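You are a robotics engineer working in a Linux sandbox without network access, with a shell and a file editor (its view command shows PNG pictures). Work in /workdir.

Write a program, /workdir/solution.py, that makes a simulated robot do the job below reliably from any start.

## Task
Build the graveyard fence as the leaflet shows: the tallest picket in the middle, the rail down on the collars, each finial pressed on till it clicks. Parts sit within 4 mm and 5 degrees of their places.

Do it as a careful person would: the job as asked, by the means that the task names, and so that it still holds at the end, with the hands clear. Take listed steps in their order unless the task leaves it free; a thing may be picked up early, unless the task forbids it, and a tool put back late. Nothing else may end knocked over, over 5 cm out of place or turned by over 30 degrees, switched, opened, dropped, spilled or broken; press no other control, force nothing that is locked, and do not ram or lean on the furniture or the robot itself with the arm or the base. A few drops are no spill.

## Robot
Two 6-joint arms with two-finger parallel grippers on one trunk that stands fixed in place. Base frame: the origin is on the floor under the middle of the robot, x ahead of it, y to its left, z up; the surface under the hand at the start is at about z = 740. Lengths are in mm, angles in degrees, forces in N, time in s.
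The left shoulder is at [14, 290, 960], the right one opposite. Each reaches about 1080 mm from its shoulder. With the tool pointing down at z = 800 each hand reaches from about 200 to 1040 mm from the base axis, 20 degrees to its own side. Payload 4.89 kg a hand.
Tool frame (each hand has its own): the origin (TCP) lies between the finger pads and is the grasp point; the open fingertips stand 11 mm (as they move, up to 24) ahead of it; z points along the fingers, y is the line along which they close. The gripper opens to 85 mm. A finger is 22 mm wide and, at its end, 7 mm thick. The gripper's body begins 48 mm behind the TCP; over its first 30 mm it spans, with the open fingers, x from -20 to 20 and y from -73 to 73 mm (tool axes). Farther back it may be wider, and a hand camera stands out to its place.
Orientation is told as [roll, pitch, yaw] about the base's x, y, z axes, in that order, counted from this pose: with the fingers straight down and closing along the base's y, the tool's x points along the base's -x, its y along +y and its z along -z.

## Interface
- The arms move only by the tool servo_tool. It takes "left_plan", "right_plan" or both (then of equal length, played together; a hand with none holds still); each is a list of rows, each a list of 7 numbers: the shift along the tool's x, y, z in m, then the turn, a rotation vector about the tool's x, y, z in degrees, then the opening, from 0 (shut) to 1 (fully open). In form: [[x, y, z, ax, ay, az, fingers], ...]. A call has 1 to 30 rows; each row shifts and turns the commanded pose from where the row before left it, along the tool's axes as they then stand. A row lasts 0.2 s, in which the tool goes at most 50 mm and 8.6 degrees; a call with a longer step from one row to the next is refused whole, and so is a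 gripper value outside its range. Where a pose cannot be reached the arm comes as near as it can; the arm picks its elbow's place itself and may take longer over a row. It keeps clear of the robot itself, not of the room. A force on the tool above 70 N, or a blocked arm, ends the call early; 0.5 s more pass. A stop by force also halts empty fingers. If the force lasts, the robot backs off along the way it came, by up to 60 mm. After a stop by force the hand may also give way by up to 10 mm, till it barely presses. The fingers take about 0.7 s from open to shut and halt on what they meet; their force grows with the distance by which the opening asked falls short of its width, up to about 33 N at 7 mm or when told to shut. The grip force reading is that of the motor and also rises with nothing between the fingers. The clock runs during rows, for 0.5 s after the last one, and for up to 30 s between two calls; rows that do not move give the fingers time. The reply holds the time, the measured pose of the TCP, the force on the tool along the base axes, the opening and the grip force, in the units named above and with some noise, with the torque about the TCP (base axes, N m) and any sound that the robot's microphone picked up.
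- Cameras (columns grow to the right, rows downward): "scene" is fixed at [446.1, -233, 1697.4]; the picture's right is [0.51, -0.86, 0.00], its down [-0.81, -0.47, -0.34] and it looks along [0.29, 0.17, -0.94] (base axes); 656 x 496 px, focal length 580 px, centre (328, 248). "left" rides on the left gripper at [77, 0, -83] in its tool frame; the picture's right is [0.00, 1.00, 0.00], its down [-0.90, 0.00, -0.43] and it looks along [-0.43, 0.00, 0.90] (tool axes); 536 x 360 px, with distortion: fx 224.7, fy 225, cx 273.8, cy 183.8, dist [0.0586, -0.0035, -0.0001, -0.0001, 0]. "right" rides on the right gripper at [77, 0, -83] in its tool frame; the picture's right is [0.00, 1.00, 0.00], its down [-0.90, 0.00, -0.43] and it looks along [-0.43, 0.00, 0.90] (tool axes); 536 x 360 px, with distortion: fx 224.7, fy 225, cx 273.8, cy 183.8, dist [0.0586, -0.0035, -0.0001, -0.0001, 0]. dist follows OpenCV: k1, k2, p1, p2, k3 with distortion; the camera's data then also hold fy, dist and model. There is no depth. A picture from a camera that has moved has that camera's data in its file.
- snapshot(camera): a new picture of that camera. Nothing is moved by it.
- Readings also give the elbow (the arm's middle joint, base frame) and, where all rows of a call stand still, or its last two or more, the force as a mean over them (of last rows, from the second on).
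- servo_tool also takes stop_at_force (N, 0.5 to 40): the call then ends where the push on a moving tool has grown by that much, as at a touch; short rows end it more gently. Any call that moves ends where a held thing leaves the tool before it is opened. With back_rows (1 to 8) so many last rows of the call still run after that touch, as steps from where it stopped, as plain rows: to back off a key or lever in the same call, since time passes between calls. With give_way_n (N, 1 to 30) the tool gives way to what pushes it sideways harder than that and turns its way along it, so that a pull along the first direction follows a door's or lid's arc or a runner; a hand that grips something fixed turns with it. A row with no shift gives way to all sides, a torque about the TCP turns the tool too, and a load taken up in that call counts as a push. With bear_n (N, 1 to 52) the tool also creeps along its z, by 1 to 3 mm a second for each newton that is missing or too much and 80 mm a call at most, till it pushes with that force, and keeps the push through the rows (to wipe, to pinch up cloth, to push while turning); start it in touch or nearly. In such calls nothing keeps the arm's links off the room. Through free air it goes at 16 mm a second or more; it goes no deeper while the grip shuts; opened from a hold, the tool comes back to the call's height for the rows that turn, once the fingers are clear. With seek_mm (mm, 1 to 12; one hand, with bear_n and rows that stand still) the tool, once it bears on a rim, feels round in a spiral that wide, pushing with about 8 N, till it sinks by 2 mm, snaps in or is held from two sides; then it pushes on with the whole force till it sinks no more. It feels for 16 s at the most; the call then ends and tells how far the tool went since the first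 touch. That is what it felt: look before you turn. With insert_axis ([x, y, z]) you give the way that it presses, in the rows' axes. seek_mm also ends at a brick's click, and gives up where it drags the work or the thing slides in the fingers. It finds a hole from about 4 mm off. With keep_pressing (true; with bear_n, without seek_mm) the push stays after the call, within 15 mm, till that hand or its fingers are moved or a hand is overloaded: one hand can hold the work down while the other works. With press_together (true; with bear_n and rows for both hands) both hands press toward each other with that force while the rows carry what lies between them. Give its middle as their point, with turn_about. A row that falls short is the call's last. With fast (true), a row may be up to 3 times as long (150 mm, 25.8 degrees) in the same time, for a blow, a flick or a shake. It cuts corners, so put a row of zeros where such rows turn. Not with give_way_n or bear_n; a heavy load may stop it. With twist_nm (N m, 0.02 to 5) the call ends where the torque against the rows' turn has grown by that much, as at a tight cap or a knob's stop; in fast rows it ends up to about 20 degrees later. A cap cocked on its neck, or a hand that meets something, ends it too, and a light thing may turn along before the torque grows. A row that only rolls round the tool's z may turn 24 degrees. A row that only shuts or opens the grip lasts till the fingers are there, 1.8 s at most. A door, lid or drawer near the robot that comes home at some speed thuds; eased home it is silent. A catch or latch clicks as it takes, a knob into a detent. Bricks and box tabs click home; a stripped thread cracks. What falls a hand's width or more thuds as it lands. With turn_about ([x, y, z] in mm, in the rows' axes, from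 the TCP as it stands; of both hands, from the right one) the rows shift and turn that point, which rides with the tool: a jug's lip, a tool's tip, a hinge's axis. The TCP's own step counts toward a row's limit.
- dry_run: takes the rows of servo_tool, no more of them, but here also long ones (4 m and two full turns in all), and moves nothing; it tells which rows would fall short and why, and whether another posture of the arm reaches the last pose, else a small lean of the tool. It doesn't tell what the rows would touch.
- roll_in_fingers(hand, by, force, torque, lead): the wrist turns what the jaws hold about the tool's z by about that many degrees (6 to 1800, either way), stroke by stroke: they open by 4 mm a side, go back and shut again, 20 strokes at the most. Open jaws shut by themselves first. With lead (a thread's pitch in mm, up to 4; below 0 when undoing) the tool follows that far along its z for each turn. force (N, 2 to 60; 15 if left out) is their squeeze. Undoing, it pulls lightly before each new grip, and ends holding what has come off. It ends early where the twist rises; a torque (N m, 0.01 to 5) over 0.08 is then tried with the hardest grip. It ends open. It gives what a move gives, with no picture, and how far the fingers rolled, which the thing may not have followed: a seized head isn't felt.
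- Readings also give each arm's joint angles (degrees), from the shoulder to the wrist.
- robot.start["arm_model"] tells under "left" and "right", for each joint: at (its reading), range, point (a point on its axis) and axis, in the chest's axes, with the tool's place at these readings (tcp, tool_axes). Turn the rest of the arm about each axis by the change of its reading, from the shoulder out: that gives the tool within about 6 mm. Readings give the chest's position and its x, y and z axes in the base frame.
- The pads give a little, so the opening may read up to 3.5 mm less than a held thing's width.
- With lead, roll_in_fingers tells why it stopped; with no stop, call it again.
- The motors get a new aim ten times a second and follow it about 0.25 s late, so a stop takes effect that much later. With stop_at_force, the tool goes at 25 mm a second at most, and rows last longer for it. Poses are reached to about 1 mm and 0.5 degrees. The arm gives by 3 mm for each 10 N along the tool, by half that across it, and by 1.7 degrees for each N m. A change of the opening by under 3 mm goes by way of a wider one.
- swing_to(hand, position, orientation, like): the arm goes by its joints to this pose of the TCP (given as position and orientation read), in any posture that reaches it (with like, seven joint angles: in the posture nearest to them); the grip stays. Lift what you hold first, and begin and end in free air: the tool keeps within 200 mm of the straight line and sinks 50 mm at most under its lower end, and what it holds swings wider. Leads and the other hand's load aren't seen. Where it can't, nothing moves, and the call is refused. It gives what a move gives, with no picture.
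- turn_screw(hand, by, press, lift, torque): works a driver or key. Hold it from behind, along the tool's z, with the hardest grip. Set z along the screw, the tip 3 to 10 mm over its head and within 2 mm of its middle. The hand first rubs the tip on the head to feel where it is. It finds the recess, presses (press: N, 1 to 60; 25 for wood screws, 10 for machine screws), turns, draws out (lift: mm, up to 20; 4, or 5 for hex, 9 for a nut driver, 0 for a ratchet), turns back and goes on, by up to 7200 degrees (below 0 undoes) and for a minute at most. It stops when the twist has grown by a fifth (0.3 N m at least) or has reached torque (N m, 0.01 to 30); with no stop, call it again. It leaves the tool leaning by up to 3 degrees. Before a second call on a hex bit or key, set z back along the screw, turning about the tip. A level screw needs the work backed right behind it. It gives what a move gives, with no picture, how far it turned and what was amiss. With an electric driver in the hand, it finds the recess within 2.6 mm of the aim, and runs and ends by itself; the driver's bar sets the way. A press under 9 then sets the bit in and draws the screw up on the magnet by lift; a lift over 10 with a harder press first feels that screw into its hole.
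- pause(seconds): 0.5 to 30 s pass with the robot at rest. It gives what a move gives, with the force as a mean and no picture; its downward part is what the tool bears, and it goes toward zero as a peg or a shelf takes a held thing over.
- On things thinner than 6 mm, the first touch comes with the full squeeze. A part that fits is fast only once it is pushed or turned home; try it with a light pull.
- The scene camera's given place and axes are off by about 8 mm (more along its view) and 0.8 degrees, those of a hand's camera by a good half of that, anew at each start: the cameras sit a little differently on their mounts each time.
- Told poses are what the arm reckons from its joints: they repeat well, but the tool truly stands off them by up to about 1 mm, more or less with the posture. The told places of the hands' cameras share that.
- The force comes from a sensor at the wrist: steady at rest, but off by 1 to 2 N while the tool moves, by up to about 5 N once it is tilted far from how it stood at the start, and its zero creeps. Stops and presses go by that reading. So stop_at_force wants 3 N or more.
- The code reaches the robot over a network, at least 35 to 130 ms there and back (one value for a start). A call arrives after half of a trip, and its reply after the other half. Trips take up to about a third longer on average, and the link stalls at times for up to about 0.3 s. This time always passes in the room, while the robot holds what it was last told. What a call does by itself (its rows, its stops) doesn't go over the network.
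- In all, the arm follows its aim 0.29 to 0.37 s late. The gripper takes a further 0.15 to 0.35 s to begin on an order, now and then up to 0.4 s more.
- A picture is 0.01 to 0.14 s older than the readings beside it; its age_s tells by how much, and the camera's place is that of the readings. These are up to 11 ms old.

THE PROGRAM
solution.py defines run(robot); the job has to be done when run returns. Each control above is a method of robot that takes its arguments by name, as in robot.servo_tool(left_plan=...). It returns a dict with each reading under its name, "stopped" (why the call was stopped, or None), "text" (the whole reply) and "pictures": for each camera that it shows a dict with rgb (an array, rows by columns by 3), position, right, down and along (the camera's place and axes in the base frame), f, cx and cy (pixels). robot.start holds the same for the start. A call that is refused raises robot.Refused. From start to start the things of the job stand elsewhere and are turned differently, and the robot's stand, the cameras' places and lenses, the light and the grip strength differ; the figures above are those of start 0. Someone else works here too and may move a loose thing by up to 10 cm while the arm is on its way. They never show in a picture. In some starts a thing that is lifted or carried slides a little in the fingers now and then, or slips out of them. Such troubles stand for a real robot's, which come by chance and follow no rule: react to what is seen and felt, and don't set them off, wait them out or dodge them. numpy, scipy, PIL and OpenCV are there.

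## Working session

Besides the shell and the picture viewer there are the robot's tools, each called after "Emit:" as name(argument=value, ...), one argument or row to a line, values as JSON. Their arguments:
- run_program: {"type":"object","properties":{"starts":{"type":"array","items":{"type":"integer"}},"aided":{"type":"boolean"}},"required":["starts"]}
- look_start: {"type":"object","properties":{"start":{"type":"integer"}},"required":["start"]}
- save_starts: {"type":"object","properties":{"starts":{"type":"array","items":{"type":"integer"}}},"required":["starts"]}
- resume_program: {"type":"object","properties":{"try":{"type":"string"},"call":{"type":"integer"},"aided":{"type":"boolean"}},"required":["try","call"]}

Start 0 reads:
clock: 0.0
left_position: [550.5, 105.9, 1064.0]
left_orientation: [0.0, 0.0, 0.1]
left_force: [0.0, 0.0, 0.0]
left_torque: [0.0, 0.0, 0.0]
left_grip_width: 85.2
left_finger_force: 0.1
left_joint angles: [19.4, 11.0, 0.0, 89.4, 100.5, 90.0, 19.4]
left_elbow: [134.1, 386.9, 1377.1]
right_position: [676.3, -356.3, 1065.1]
right_orientation: [-0.2, -0.1, 0.0]
right_force: [0.0, 0.0, 0.0]
right_torque: [0.0, 0.0, 0.0]
right_grip_width: 85.2
right_finger_force: 0.1
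right_joint angles: [-6.5, 16.1, 0.0, 83.0, 99.1, 90.2, -6.6]
right_elbow: [178.0, -425.8, 1368.0]
chest position: [0.1, 0.1, 960.1]
chest axes: [[1.0, 0.0004, 0.0], [-0.0004, 1.0, 0.0], [0.0, 0.0, 1.0]]
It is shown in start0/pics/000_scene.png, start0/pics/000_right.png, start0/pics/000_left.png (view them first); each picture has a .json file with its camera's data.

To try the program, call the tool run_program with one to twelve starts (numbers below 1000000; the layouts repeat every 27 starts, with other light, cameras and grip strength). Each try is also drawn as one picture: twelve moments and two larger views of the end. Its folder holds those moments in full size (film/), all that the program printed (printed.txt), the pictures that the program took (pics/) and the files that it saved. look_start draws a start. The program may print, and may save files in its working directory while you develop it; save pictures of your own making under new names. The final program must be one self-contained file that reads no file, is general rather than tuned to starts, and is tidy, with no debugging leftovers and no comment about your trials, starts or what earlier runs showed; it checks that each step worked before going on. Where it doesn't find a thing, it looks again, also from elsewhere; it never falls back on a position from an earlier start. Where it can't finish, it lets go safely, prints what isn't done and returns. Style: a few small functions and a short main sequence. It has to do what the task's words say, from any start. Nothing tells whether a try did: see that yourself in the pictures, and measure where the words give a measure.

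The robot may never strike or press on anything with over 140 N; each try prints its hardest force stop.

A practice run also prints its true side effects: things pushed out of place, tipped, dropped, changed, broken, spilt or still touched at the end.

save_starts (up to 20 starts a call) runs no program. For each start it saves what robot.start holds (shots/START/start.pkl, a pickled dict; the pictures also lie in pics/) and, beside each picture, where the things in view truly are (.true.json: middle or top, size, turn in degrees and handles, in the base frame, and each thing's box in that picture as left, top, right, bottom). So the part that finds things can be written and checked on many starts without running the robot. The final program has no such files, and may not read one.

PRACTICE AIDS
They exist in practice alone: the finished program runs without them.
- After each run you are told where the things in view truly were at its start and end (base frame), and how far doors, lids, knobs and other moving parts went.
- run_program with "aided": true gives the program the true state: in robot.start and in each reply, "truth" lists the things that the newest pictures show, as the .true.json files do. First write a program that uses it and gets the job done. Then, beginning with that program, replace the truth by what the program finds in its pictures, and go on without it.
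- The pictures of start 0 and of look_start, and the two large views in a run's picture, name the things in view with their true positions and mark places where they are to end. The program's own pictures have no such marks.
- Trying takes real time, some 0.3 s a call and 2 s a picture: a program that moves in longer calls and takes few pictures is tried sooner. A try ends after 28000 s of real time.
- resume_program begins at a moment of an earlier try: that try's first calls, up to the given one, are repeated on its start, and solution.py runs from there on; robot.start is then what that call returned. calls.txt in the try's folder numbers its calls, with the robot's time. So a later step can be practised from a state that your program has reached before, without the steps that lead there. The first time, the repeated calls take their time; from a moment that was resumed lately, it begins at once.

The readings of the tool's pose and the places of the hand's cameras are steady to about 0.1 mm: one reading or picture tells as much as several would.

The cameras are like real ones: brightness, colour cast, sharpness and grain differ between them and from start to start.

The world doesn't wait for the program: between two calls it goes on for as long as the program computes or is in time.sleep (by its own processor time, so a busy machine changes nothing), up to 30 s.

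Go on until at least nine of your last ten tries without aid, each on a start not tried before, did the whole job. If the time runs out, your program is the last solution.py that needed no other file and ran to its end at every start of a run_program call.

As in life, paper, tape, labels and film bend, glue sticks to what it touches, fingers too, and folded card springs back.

```bash
cd /workdir; ls -laR . | head -50; for f in start0/pics/*.json; do echo $f; cat $f; echo; done; nproc; free -g; python3 -c "import cv2, scipy, numpy; print(cv2.__version__, scipy.__version__, numpy.__version__)"; pip list 2>/dev/null
```

```text
.:
total 16
drwxr-xr-x  4 agent agent 4096 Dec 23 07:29 .
drwxr-xr-x 22 root  root  4096 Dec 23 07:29 ..
drwxr-xr-x  2 agent agent 4096 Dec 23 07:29 pics
drwxr-xr-x  3 agent agent 4096 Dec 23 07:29 start0

./pics:
total 8
drwxr-xr-x 2 agent agent 4096 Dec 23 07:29 .
drwxr-xr-x 4 agent agent 4096 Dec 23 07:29 ..

./start0:
total 12
drwxr-xr-x 3 agent agent 4096 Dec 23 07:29 .
drwxr-xr-x 4 agent agent 4096 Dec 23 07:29 ..
drwxr-xr-x 2 agent agent 4096 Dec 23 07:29 pics

./start0/pics:
total 1060
drwxr-xr-x 2 agent agent   4096 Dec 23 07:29 .
drwxr-xr-x 3 agent agent   4096 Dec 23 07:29 ..
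-rw-r--r-- 1 agent agent    274 Jan  1  1970 000_left.json
-rw-r--r-- 1 agent agent 247926 Jan  1  1970 000_left.png
-rw-r--r-- 1 agent agent    276 Jan  1  1970 000_right.json
-rw-r--r-- 1 agent agent 298215 Jan  1  1970 000_right.png
-rw-r--r-- 1 agent agent    196 Jan  1  1970 000_scene.json
-rw-r--r-- 1 agent agent 513988 Jan  1  1970 000_scene.png
start0/pics/000_left.json
{"position": [472.5, 105.8, 1146.6], "right": [-0.002, 1.0, -0.0026], "down": [0.9024, 0.0029, 0.4309], "along": [0.4309, -0.0015, -0.9024], "f": 224.7, "cx": 273.8, "cy": 183.8, "fy": 225.0, "dist": [0.0586, -0.0035, -0.0001, -0.0001, 0], "model": "radial", "age_s": 0.091}
start0/pics/000_right.json
{"position": [599.4, -356.1, 1148.2], "right": [-0.0013, 1.0, -0.0052], "down": [0.9022, 0.0035, 0.4314], "along": [0.4314, -0.0042, -0.9021], "f": 224.7, "cx": 273.8, "cy": 183.8, "fy": 225.0, "dist": [0.0586, -0.0035, -0.0001, -0.0001, 0], "model": "radial", "age_s": 0.093}
start0/pics/000_scene.json
{"position": [446.1, -233.0, 1697.4], "right": [0.5052, -0.863, 0.0], "down": [-0.8111, -0.4748, -0.3418], "along": [0.2949, 0.1726, -0.9398], "f": 579.6, "cx": 328.0, "cy": 248.0, "age_s": 0.082}
2
               total        used        free      shared  buff/cache   available
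Mem:               3           0           3           0           0           3
Swap:              0           0           0
4.12.0 1.16.1 2.3.5
```

View /workdir/start0/pics/000_scene.png

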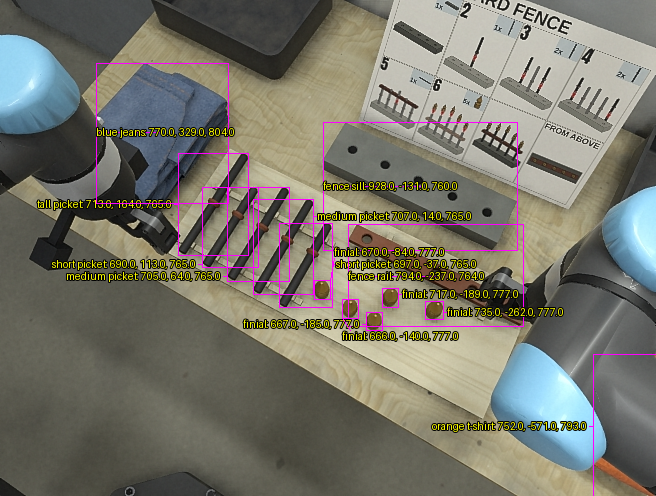

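View /workdir/start0/pics/000_left.png

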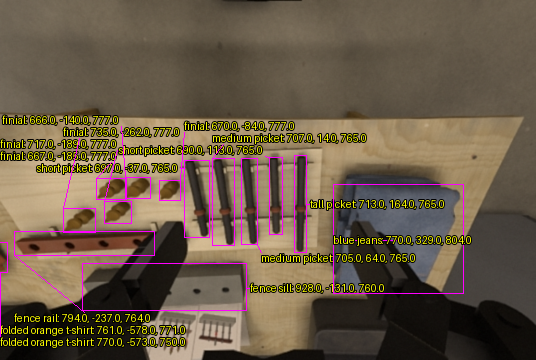

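View /workdir/start0/pics/000_right.png

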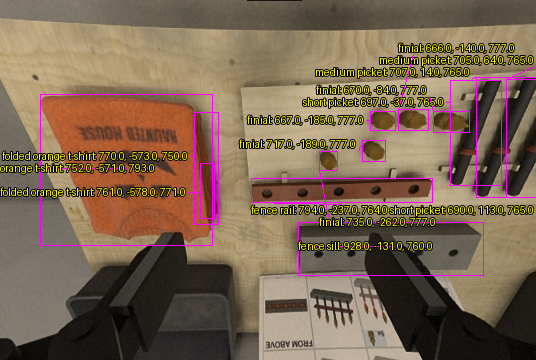

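Emit:
save_starts(
  starts=[0,1,2,3,4,5,6,7,8,9,10,11,12,13,14,15,16,17,18,19],
)

```text
shots/0: start.pkl, pics/000_scene.true.json, pics/000_right.true.json, pics/000_left.true.json
shots/1: start.pkl, pics/000_scene.true.json, pics/000_right.true.json, pics/000_left.true.json
shots/2: start.pkl, pics/000_scene.true.json, pics/000_right.true.json, pics/000_left.true.json
shots/3: start.pkl, pics/000_scene.true.json, pics/000_right.true.json, pics/000_left.true.json
shots/4: start.pkl, pics/000_scene.true.json, pics/000_right.true.json, pics/000_left.true.json
shots/5: start.pkl, pics/000_scene.true.json, pics/000_right.true.json, pics/000_left.true.json
shots/6: start.pkl, pics/000_scene.true.json, pics/000_right.true.json, pics/000_left.true.json
shots/7: start.pkl, pics/000_scene.true.json, pics/000_right.true.json, pics/000_left.true.json
shots/8: start.pkl, pics/000_scene.true.json, pics/000_right.true.json, pics/000_left.true.json
shots/9: start.pkl, pics/000_scene.true.json, pics/000_right.true.json, pics/000_left.true.json
shots/10: start.pkl, pics/000_scene.true.json, pics/000_right.true.json, pics/000_left.true.json
shots/11: start.pkl, pics/000_scene.true.json, pics/000_right.true.json, pics/000_left.true.json
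shots/12: start.pkl, pics/000_scene.true.json, pics/000_right.true.json, pics/000_left.true.json
shots/13: start.pkl, pics/000_scene.true.json, pics/000_right.true.json, pics/000_left.true.json
shots/14: start.pkl, pics/000_scene.true.json, pics/000_right.true.json, pics/000_left.true.json
shots/15: start.pkl, pics/000_scene.true.json, pics/000_right.true.json, pics/000_left.true.json
shots/16: start.pkl, pics/000_scene.true.json, pics/000_right.true.json, pics/000_left.true.json
shots/17: start.pkl, pics/000_scene.true.json, pics/000_right.true.json, pics/000_left.true.json
shots/18: start.pkl, pics/000_scene.true.json, pics/000_right.true.json, pics/000_left.true.json
shots/19: start.pkl, pics/000_scene.true.json, pics/000_right.true.json, pics/000_left.true.json
```

```bash
cd /workdir; ls -R shots/0; cat shots/0/pics/000_scene.true.json; python3 -c "
import pickle
d=pickle.load(open('shots/0/start.pkl','rb'))
for k,v in d.items():
    if k!='pictures': print(k, v)
print({k:(list(v.keys())) for k,v in d['pictures'].items()})
"
```

```text
shots/0:
pics
start.pkl

shots/0/pics:
000_left.json
000_left.png
000_left.true.json
000_right.json
000_right.png
000_right.true.json
000_scene.json
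000_scene.png
000_scene.true.json
{"time_s": 0.0, "things": [{"name": "fence sill", "centre": [928.0, -131.0, 760.0], "size": [340.0, 89.0, 40.0], "yaw": -88.0, "tilt": 0, "foot_top_z": [740.0, 780.0], "box": [323, 122, 517, 250]}, {"name": "short picket", "centre": [690.0, 113.0, 765.0], "size": [23.0, 23.0, 165.0], "yaw": -88.0, "tilt": 90, "foot_top_z": [753.0, 776.0], "box": [202, 187, 258, 267]}, {"name": "medium picket", "centre": [707.0, 14.0, 765.0], "size": [23.0, 23.0, 190.0], "yaw": -88.0, "tilt": 90, "foot_top_z": [753.0, 776.0], "box": [253, 199, 313, 294]}, {"name": "tall picket", "centre": [713.0, 164.0, 765.0], "size": [23.0, 23.0, 215.0], "yaw": -88.0, "tilt": 90, "foot_top_z": [753.0, 776.0], "box": [178, 153, 248, 255]}, {"name": "medium picket", "centre": [705.0, 64.0, 765.0], "size": [23.0, 23.0, 190.0], "yaw": -88.0, "tilt": 90, "foot_top_z": [753.0, 776.0], "box": [227, 187, 289, 281]}, {"name": "short picket", "centre": [697.0, -37.0, 765.0], "size": [23.0, 23.0, 165.0], "yaw": -88.0, "tilt": 90, "foot_top_z": [753.0, 776.0], "box": [279, 223, 332, 307]}, {"name": "fence rail", "centre": [794.0, -237.0, 764.0], "size": [320.0, 32.0, 14.0], "yaw": -88.0, "tilt": 0, "foot_top_z": [757.0, 771.0], "box": [348, 224, 523, 326]}, {"name": "finial", "centre": [667.0, -185.0, 777.0], "size": [26.0, 26.0, 56.0], "yaw": -165.0, "tilt": 0, "foot_top_z": [749.0, 805.0], "box": [366, 312, 382, 330]}, {"name": "finial", "centre": [717.0, -189.0, 777.0], "size": [26.0, 26.0, 56.0], "yaw": -102.0, "tilt": 0, "foot_top_z": [749.0, 805.0], "box": [382, 288, 398, 307]}, {"name": "finial", "centre": [735.0, -262.0, 777.0], "size": [26.0, 26.0, 56.0], "yaw": 19.0, "tilt": 0, "foot_top_z": [749.0, 805.0], "box": [425, 301, 443, 319]}, {"name": "finial", "centre": [670.0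, -84.0, 777.0], "size": [26.0, 26.0, 56.0], "yaw": 165.0, "tilt": 0, "foot_top_z": [749.0, 805.0], "box": [314, 280, 330, 299]}, {"name": "finial", "centre": [666.0, -140.0, 777.0], "size": [26.0, 26.0, 56.0], "yaw": 78.0, "tilt": 0, "foot_top_z": [749.0, 805.0], "box": [342, 299, 358, 318]}, {"name": "orange t-shirt", "centre": [752.0, -571.0, 793.0], "corners": [[638.0, -667.0, 791.0], [862.0, -679.0, 790.0], [866.0, -473.0, 788.0], [644.0, -475.0, 794.0]], "top_z": 813.0, "own_corners": [[872.0, -550.0, 795.0], [868.0, -616.0, 790.0], [781.0, -642.0, 791.0], [786.0, -500.0, 793.0]], "lies_open": 0.27, "neck": [877.0, -572.0, 789.0], "box": [593, 354, 656, 496]}, {"name": "folded orange t-shirt", "centre": [761.0, -578.0, 771.0], "size": [215.0, 244.0, 21.0], "yaw": -89.0, "tilt": 0, "foot_top_z": [761.0, 781.0]}, {"name": "folded orange t-shirt", "centre": [770.0, -573.0, 750.0], "size": [215.0, 244.0, 21.0], "yaw": -91.0, "tilt": 0, "foot_top_z": [738.0, 762.0]}, {"name": "blue jeans", "centre": [770.0, 329.0, 804.0], "corners": [[641.0, 248.0, 805.0], [881.0, 242.0, 803.0], [871.0, 422.0, 800.0], [652.0, 417.0, 801.0]], "top_z": 825.0, "own_corners": [[726.0, 243.0, 807.0], [702.0, 266.0, 808.0], [865.0, 310.0, 812.0], [863.0, 297.0, 819.0]], "lies_open": 0.25, "neck": [871.0, 419.0, 809.0], "box": [96, 63, 228, 203]}]}stopped None
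text clock: 0.0
left_position: [550.5, 105.9, 1064.0]
left_orientation: [0.0, 0.0, 0.1]
left_force: [0.0, 0.0, 0.0]
left_torque: [0.0, 0.0, 0.0]
left_grip_width: 85.2
left_finger_force: 0.1
left_joint angles: [19.4, 11.0, 0.0, 89.4, 100.5, 90.0, 19.4]
left_elbow: [134.1, 386.9, 1377.1]
right_position: [676.3, -356.3, 1065.1]
right_orientation: [-0.2, -0.1, 0.0]
right_force: [0.0, 0.0, 0.0]
right_torque: [0.0, 0.0, 0.0]
right_grip_width: 85.2
right_finger_force: 0.1
right_joint angles: [-6.5, 16.1, 0.0, 83.0, 99.1, 90.2, -6.6]
right_elbow: [178.0, -425.8, 1368.0]
chest position: [0.1, 0.1, 960.1]
chest axes: [[1.0, 0.0004, 0.0], [-0.0004, 1.0, 0.0], [0.0, 0.0, 1.0]]
clock 0.0
left_position [550.5, 105.9, 1064.0]
left_orientation [0.0, 0.0, 0.1]
left_force [0.0, 0.0, 0.0]
left_torque [0.0, 0.0, 0.0]
left_grip_width 85.2
left_finger_force 0.1
left_joint angles [19.4, 11.0, 0.0, 89.4, 100.5, 90.0, 19.4]
left_elbow [134.1, 386.9, 1377.1]
right_position [676.3, -356.3, 1065.1]
right_orientation [-0.2, -0.1, 0.0]
right_force [0.0, 0.0, 0.0]
right_torque [0.0, 0.0, 0.0]
right_grip_width 85.2
right_finger_force 0.1
right_joint angles [-6.5, 16.1, 0.0, 83.0, 99.1, 90.2, -6.6]
right_elbow [178.0, -425.8, 1368.0]
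chest position [0.1, 0.1, 960.1]
chest axes [[1.0, 0.0004, 0.0], [-0.0004, 1.0, 0.0], [0.0, 0.0, 1.0]]
arm_model {'left': {'at': [19.36, 11.02, 0.0, 89.44, 100.52, 89.98, 19.41], 'range': [[-170.0, 170.0], [-95.0, 112.0], [0.0, 0.0], [2.0, 164.0], [-66.0, 273.0], [-170.0, 170.0], [-175.0, 175.0]], 'point': [[60.0, 420.0, 0.0], [14.3, 289.8, 0.0], [14.3, 289.8, 0.0], [134.4, 386.5, 417.2], [498.0, 258.7, 345.9], [455.9, 138.8, 345.9], [550.3, 105.6, 246.0]], 'axis': [[0.0, 0.0, -1.0], [0.3315, 0.9434, 0.0], [0.0, 0.0, 0.0], [0.3315, 0.9434, 0.0], [-0.3315, -0.9434, 0.0], [0.9434, -0.3315, 0.0008], [-0.0007, 0.0006, 1.0]], 'slides': [False, False, False, False, False, False, False], 'tcp': [550.4, 105.6, 104.0], 'tool_axes': [[-1.0, -0.0009, -0.0007], [-0.0009, 1.0, -0.0006], [0.0007, -0.0006, -1.0]]}, 'right': {'at': [-6.54, 16.06, 0.0, 82.95, 99.1, 90.17, -6.57], 'range': [[-170.0, 170.0], [-95.0, 112.0], [0.0, 0.0], [2.0, 164.0], [-66.0, 273.0], [-170.0, 170.0], [-175.0, 175.0]], 'point': [[60.0, -420.0, 0.0], [75.7, -282.9, 0.0], [75.7, -282.9, 0.0], [177.6, -426.4, 408.4], [562.2, -470.6, 347.0], [576.7, -344.4, 347.0], [676.2, -356.1, 247.2]], 'axis': [[0.0, 0.0, 1.0], [0.114, 0.9935, 0.0], [0.0, 0.0, 0.0], [0.114, 0.9935, 0.0], [-0.114, -0.9935, 0.0], [-0.9935, 0.114, -0.0017], [0.0013, -0.0031, -1.0]], 'slides': [False, False, False, False, False, False, False], 'tcp': [676.4, -356.5, 105.2], 'tool_axes': [[-1.0, -0.0004, -0.0013], [-0.0004, 1.0, -0.0031], [0.0013, -0.0031, -1.0]]}}
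{'scene': ['position', 'right', 'down', 'along', 'f', 'cx', 'cy', 'age_s', 'rgb'], 'right': ['position', 'right', 'down', 'along', 'f', 'cx', 'cy', 'fy', 'dist', 'model', 'age_s', 'rgb'], 'left': ['position', 'right', 'down', 'along', 'f', 'cx', 'cy', 'fy', 'dist', 'model', 'age_s', 'rgb']}
```

Emit:
save_starts(
  starts=[20,21,22,23,24,25,26],
)

```text
shots/20: start.pkl, pics/000_scene.true.json, pics/000_right.true.json, pics/000_left.true.json
shots/21: start.pkl, pics/000_scene.true.json, pics/000_right.true.json, pics/000_left.true.json
shots/22: start.pkl, pics/000_scene.true.json, pics/000_right.true.json, pics/000_left.true.json
shots/23: start.pkl, pics/000_scene.true.json, pics/000_right.true.json, pics/000_left.true.json
shots/24: start.pkl, pics/000_scene.true.json, pics/000_right.true.json, pics/000_left.true.json
shots/25: start.pkl, pics/000_scene.true.json, pics/000_right.true.json, pics/000_left.true.json
shots/26: start.pkl, pics/000_scene.true.json, pics/000_right.true.json, pics/000_left.true.json
```

```bash
cd /workdir; mkdir -p v; python3 -c "
import pickle, cv2, numpy as np, json
d=pickle.load(open('shots/0/start.pkl','rb'))
im=d['pictures']['scene']['rgb'][:,:,::-1]
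cv2.imwrite('v/leaf.png', cv2.resize(im[0:260,320:656],None,fx=4,fy=4,interpolation=cv2.INTER_CUBIC))
ims=[pickle.load(open(f'shots/{s}/start.pkl','rb'))['pictures']['scene']['rgb'][:,:,::-1] for s in range(1,10)]
cv2.imwrite('v/m.png', np.vstack([np.hstack(ims[i*3:i*3+3]) for i in range(3)]))
for s in range(20):
    th={}
    for c in ['scene','left','right']:
        for t in json.load(open(f'shots/{s}/pics/000_{c}.true.json'))['things']:
            th[(t['name'],tuple(t['centre']))]=t
    d=pickle.load(open(f'shots/{s}/start.pkl','rb'))
    print(s, d['left_position'], d['right_position'], d['chest position'], d['pictures']['scene']['position'])
    for k,t in th.items():
        if any(w in k[0] for w in ['picket','fence','finial']): print('   ',t['name'],t['centre'],t.get('size'),t.get('yaw'),t.get('tilt'))
    print('    others', [k[0] for k in th if not any(w in k[0] for w in ['picket','fence','finial'])])
" | head -120
```

```text
0 [550.5, 105.9, 1064.0] [676.3, -356.3, 1065.1] [0.1, 0.1, 960.1] [ 446.1 -233.  1697.4]
    fence sill [928.0, -131.0, 760.0] [340.0, 89.0, 40.0] -88.0 0
    short picket [690.0, 113.0, 765.0] [23.0, 23.0, 165.0] -88.0 90
    medium picket [707.0, 14.0, 765.0] [23.0, 23.0, 190.0] -88.0 90
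    tall picket [713.0, 164.0, 765.0] [23.0, 23.0, 215.0] -88.0 90
    medium picket [705.0, 64.0, 765.0] [23.0, 23.0, 190.0] -88.0 90
    short picket [697.0, -37.0, 765.0] [23.0, 23.0, 165.0] -88.0 90
    fence rail [794.0, -237.0, 764.0] [320.0, 32.0, 14.0] -88.0 0
    finial [667.0, -185.0, 777.0] [26.0, 26.0, 56.0] -165.0 0
    finial [717.0, -189.0, 777.0] [26.0, 26.0, 56.0] -102.0 0
    finial [735.0, -262.0, 777.0] [26.0, 26.0, 56.0] 19.0 0
    finial [670.0, -84.0, 777.0] [26.0, 26.0, 56.0] 165.0 0
    finial [666.0, -140.0, 777.0] [26.0, 26.0, 56.0] 78.0 0
    others ['orange t-shirt', 'folded orange t-shirt', 'folded orange t-shirt', 'blue jeans']
1 [536.0, 166.9, 1071.8] [664.2, -331.8, 1037.3] [0.0, -0.0, 960.0] [ 534.2  607.4 1437.3]
    fence sill [782.0, -63.0, 760.0] [340.0, 89.0, 40.0] -89.0 0
    short picket [566.0, 145.0, 765.0] [23.0, 23.0, 165.0] -89.0 90
    medium picket [579.0, 45.0, 765.0] [23.0, 23.0, 190.0] -89.0 90
    tall picket [590.0, 195.0, 765.0] [23.0, 23.0, 215.0] -89.0 90
    medium picket [579.0, 95.0, 765.0] [23.0, 23.0, 190.0] -89.0 90
    short picket [567.0, -5.0, 765.0] [23.0, 23.0, 165.0] -89.0 90
    fence rail [657.0, -208.0, 764.0] [320.0, 32.0, 14.0] -89.0 0
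    finial [602.0, -353.0, 777.0] [26.0, 26.0, 56.0] -158.0 0
    finial [881.0, -44.0, 768.0] [26.0, 26.0, 56.0] -41.0 0
    finial [507.0, -262.0, 777.0] [26.0, 26.0, 56.0] 58.0 0
    finial [567.0, -119.0, 777.0] [26.0, 26.0, 56.0] 40.0 0
    finial [505.0, -342.0, 777.0] [26.0, 26.0, 56.0] 178.0 0
    others ['orange t-shirt', 'folded orange t-shirt', 'folded orange t-shirt', 'blue jeans']
2 [566.2, 337.8, 1078.3] [541.2, -144.5, 1033.8] [0.1, 0.2, 960.2] [ 542.8 -659.9 1358.5]
    fence sill [817.0, 125.0, 760.0] [340.0, 89.0, 40.0] -84.0 0
    short picket [582.0, 258.0, 765.0] [23.0, 23.0, 165.0] -91.0 90
    medium picket [593.0, 158.0, 765.0] [23.0, 23.0, 190.0] -91.0 90
    tall picket [607.0, 308.0, 765.0] [23.0, 23.0, 215.0] -91.0 90
    medium picket [594.0, 208.0, 765.0] [23.0, 23.0, 190.0] -91.0 90
    short picket [580.0, 108.0, 765.0] [23.0, 23.0, 165.0] -91.0 90
    fence rail [667.0, -96.0, 764.0] [320.0, 32.0, 14.0] -91.0 0
    finial [495.0, -180.0, 777.0] [26.0, 26.0, 56.0] 17.0 0
    finial [571.0, -9.0, 777.0] [26.0, 26.0, 56.0] -84.0 0
    finial [786.0, -128.0, 768.0] [26.0, 26.0, 56.0] 38.0 0
    finial [492.0, 8.0, 777.0] [26.0, 26.0, 56.0] 77.0 0
    finial [581.0, -241.0, 777.0] [26.0, 26.0, 56.0] -37.0 0
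    others ['blue jeans', 'folded blue jeans', 'parts board', 'folded blue jeans']
3 [550.1, 109.9, 1055.0] [591.1, -408.7, 1046.7] [-0.1, 0.2, 960.0] [ 204.9 1206.6 1805. ]
    fence sill [863.0, -147.0, 760.0] [340.0, 89.0, 40.0] -81.0 0
    short picket [631.0, 145.0, 765.0] [23.0, 23.0, 165.0] -90.0 90
    medium picket [643.0, 45.0, 765.0] [23.0, 23.0, 190.0] -90.0 90
    tall picket [656.0, 195.0, 765.0] [23.0, 23.0, 215.0] -90.0 90
    medium picket [643.0, 95.0, 765.0] [23.0, 23.0, 190.0] -90.0 90
    short picket [631.0, -5.0, 765.0] [23.0, 23.0, 165.0] -90.0 90
    fence rail [681.0, -226.0, 761.0] [320.0, 32.0, 14.0] 100.0 2
    finial [553.0, -77.0, 777.0] [26.0, 26.0, 56.0] 10.0 0
    finial [541.0, -359.0, 777.0] [26.0, 26.0, 56.0] 18.0 0
    finial [515.0, -292.0, 768.0] [26.0, 26.0, 56.0] -47.0 0
    finial [761.0, -54.0, 777.0] [26.0, 26.0, 56.0] -89.0 0
    finial [587.0, -251.0, 777.0] [26.0, 26.0, 56.0] -100.0 0
    others ['orange t-shirt', 'folded orange t-shirt', 'folded orange t-shirt', 'parts board']
4 [555.0, 77.7, 1090.2] [521.3, -379.9, 1057.5] [-0.0, -0.0, 960.1] [ 183.5  303.3 1524.9]
    fence sill [761.0, -83.0, 760.0] [340.0, 89.0, 40.0] -89.0 0
    short picket [530.0, 95.0, 765.0] [23.0, 23.0, 165.0] -90.0 90
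    medium picket [543.0, -5.0, 765.0] [23.0, 23.0, 190.0] -90.0 90
    tall picket [555.0, 145.0, 765.0] [23.0, 23.0, 215.0] -90.0 90
    medium picket [543.0, 45.0, 765.0] [23.0, 23.0, 190.0] -90.0 90
    short picket [531.0, -55.0, 765.0] [23.0, 23.0, 165.0] -90.0 90
    fence rail [619.0, -259.0, 764.0] [320.0, 32.0, 14.0] -90.0 0
    finial [464.0, -110.0, 777.0] [26.0, 26.0, 56.0] 48.0 0
    finial [684.0, -326.0, 768.0] [26.0, 26.0, 56.0] 124.0 0
    finial [562.0, -297.0, 777.0] [26.0, 26.0, 56.0] -62.0 0
    finial [434.0, -440.0, 768.0] [26.0, 26.0, 56.0] -162.0 0
    finial [488.0, -162.0, 777.0] [26.0, 26.0, 56.0] 65.0 0
    others ['orange t-shirt', 'folded orange t-shirt', 'folded orange t-shirt', 'blue jeans']
5 [650.9, 395.9, 1028.4] [655.6, -286.2, 1101.9] [-0.0, -0.0, 960.1] [ 432.9   -2.1 1739.7]
    fence sill [814.0, 119.0, 760.0] [340.0, 89.0, 40.0] 87.0 0
    short picket [580.0, 195.0, 765.0] [23.0, 23.0, 165.0] -90.0 90
    medium picket [593.0, 95.0, 765.0] [23.0, 23.0, 190.0] -90.0 90
    tall picket [605.0, 245.0, 765.0] [23.0, 23.0, 215.0] -90.0 90
    medium picket [593.0, 145.0, 765.0] [23.0, 23.0, 190.0] -90.0 90
    short picket [580.0, 45.0, 765.0] [23.0, 23.0, 165.0] -90.0 90
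    fence rail [669.0, -159.0, 764.0] [320.0, 32.0, 14.0] -90.0 0
    finial [461.0, -76.0, 768.0] [26.0, 26.0, 56.0] -169.0 0
    finial [814.0, -165.0, 768.0] [26.0, 26.0, 56.0] -174.0 0
    finial [779.0, -84.0, 752.0] [26.0, 26.0, 56.0] -62.0 96
    finial [508.0, -222.0, 777.0] [26.0, 26.0, 56.0] 46.0 0
    finial [578.0, -54.0, 777.0] [26.0, 26.0, 56.0] 93.0 0
    others ['blue jeans', 'folded blue jeans', 'folded blue jeans', 'orange t-shirt']
6 [549.3, 113.0, 1033.9] [522.3, -387.3, 994.7] [-0.1, -0.1, 960.1] [ 216.   394.9 1937.7]
    fence sill [768.0, -271.0, 760.0] [340.0, 89.0, 40.0] -86.0 0
    short picket [541.0, 65.0, 765.0] [23.0, 23.0, 165.0] -91.0 90
    medium picket [552.0, -35.0, 765.0] [23.0, 23.0, 190.0] -91.0 90
    tall picket [567.0, 114.0, 765.0] [23.0, 23.0, 215.0] -91.0 90
    medium picket [553.0, 15.0, 765.0] [23.0, 23.0, 190.0] -91.0 90
    short picket [539.0, -85.0, 765.0] [23.0, 23.0, 165.0] -91.0 90
    fence rail [623.0, -291.0, 764.0] [320.0, 32.0, 14.0] -91.0 0
    finial [448.0, -190.0, 777.0] [26.0, 26.0, 56.0] 27.0 0
    finial [486.0, -307.0, 777.0] [26.0, 26.0, 56.0] 41.0 0
    finial [666.0, -279.0, 777.0] [26.0, 26.0, 56.0] -179.0 0
    finial [510.0, -399.0, 777.0] [26.0, 26.0, 56.0] 27.0 0
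    finial [439.0, -565.0, 768.0] [26.0, 26.0, 56.0] -155.0 0
    others ['blue jeans', 'folded blue jeans', 'orange t-shirt', 'folded blue jeans']
7 [554.4, 84.6, 1075.6] [626.6, -443.6, 1071.2] [-0.1, -0.0, 959.9] [  96.8 -707.9 1422.7]
    fence sill [814.0, -183.0, 760.0] [340.0, 89.0, 40.0] 87.0 0
    short picket [581.0, 45.0, 765.0] [23.0, 23.0, 165.0] -90.0 90
    medium picket [593.0, -55.0, 765.0] [23.0, 23.0, 190.0] -90.0 90
    tall picket [606.0, 95.0, 765.0] [23.0, 23.0, 215.0] -90.0 90
    medium picket [593.0, -5.0, 765.0] [23.0, 23.0, 190.0] -90.0 90
    short picket [581.0, -105.0, 765.0] [23.0, 23.0, 165.0] -90.0 90
    fence rail [669.0, -309.0, 764.0] [320.0, 32.0, 14.0] -90.0 0
    finial [535.0, -254.0, 777.0] [26.0, 26.0, 56.0] 92.0 0
    finial [623.0, -418.0, 777.0] [26.0, 26.0, 56.0] -173.0 0
    finial [460.0, -221.0, 768.0] [26.0, 26.0, 56.0] -139.0 0
    finial [469.0, -394.0, 768.0] [26.0, 26.0, 56.0] 171.0 0
    finial [527.0, -465.0, 777.0] [26.0, 26.0, 56.0] -176.0 0
    others ['orange t-shirt', 'blue jeans', 'folded orange t-shirt', 'folded orange t-shirt']
8 [549.2, 113.6, 1095.1] [596.1, -399.9, 1086.1] [0.2, -0.0, 960.1] [ 268.5 -139.7 1730.3]
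    fence sill [737.0, -65.0, 760.0] [340.0, 89.0, 40.0] -89.0 0
    short picket [531.0, 145.0, 765.0] [23.0, 23.0, 165.0] -90.0 90
    medium picket [543.0, 45.0, 765.0] [23.0, 23.0, 190.0] -90.0 90
    tall picket [556.0, 195.0, 765.0] [23.0, 23.0, 215.0] -90.0 90
    medium picket [543.0, 95.0, 765.0] [23.0, 23.0, 190.0] -90.0 90
    short picket [531.0, -5.0, 765.0] [23.0, 23.0, 165.0] -90.0 90
    fence rail [619.0, -209.0, 764.0] [320.0, 32.0, 14.0] -90.0 0Exception ignored on flushing sys.stdout:
BrokenPipeError: [Errno 32] Broken pipe
```

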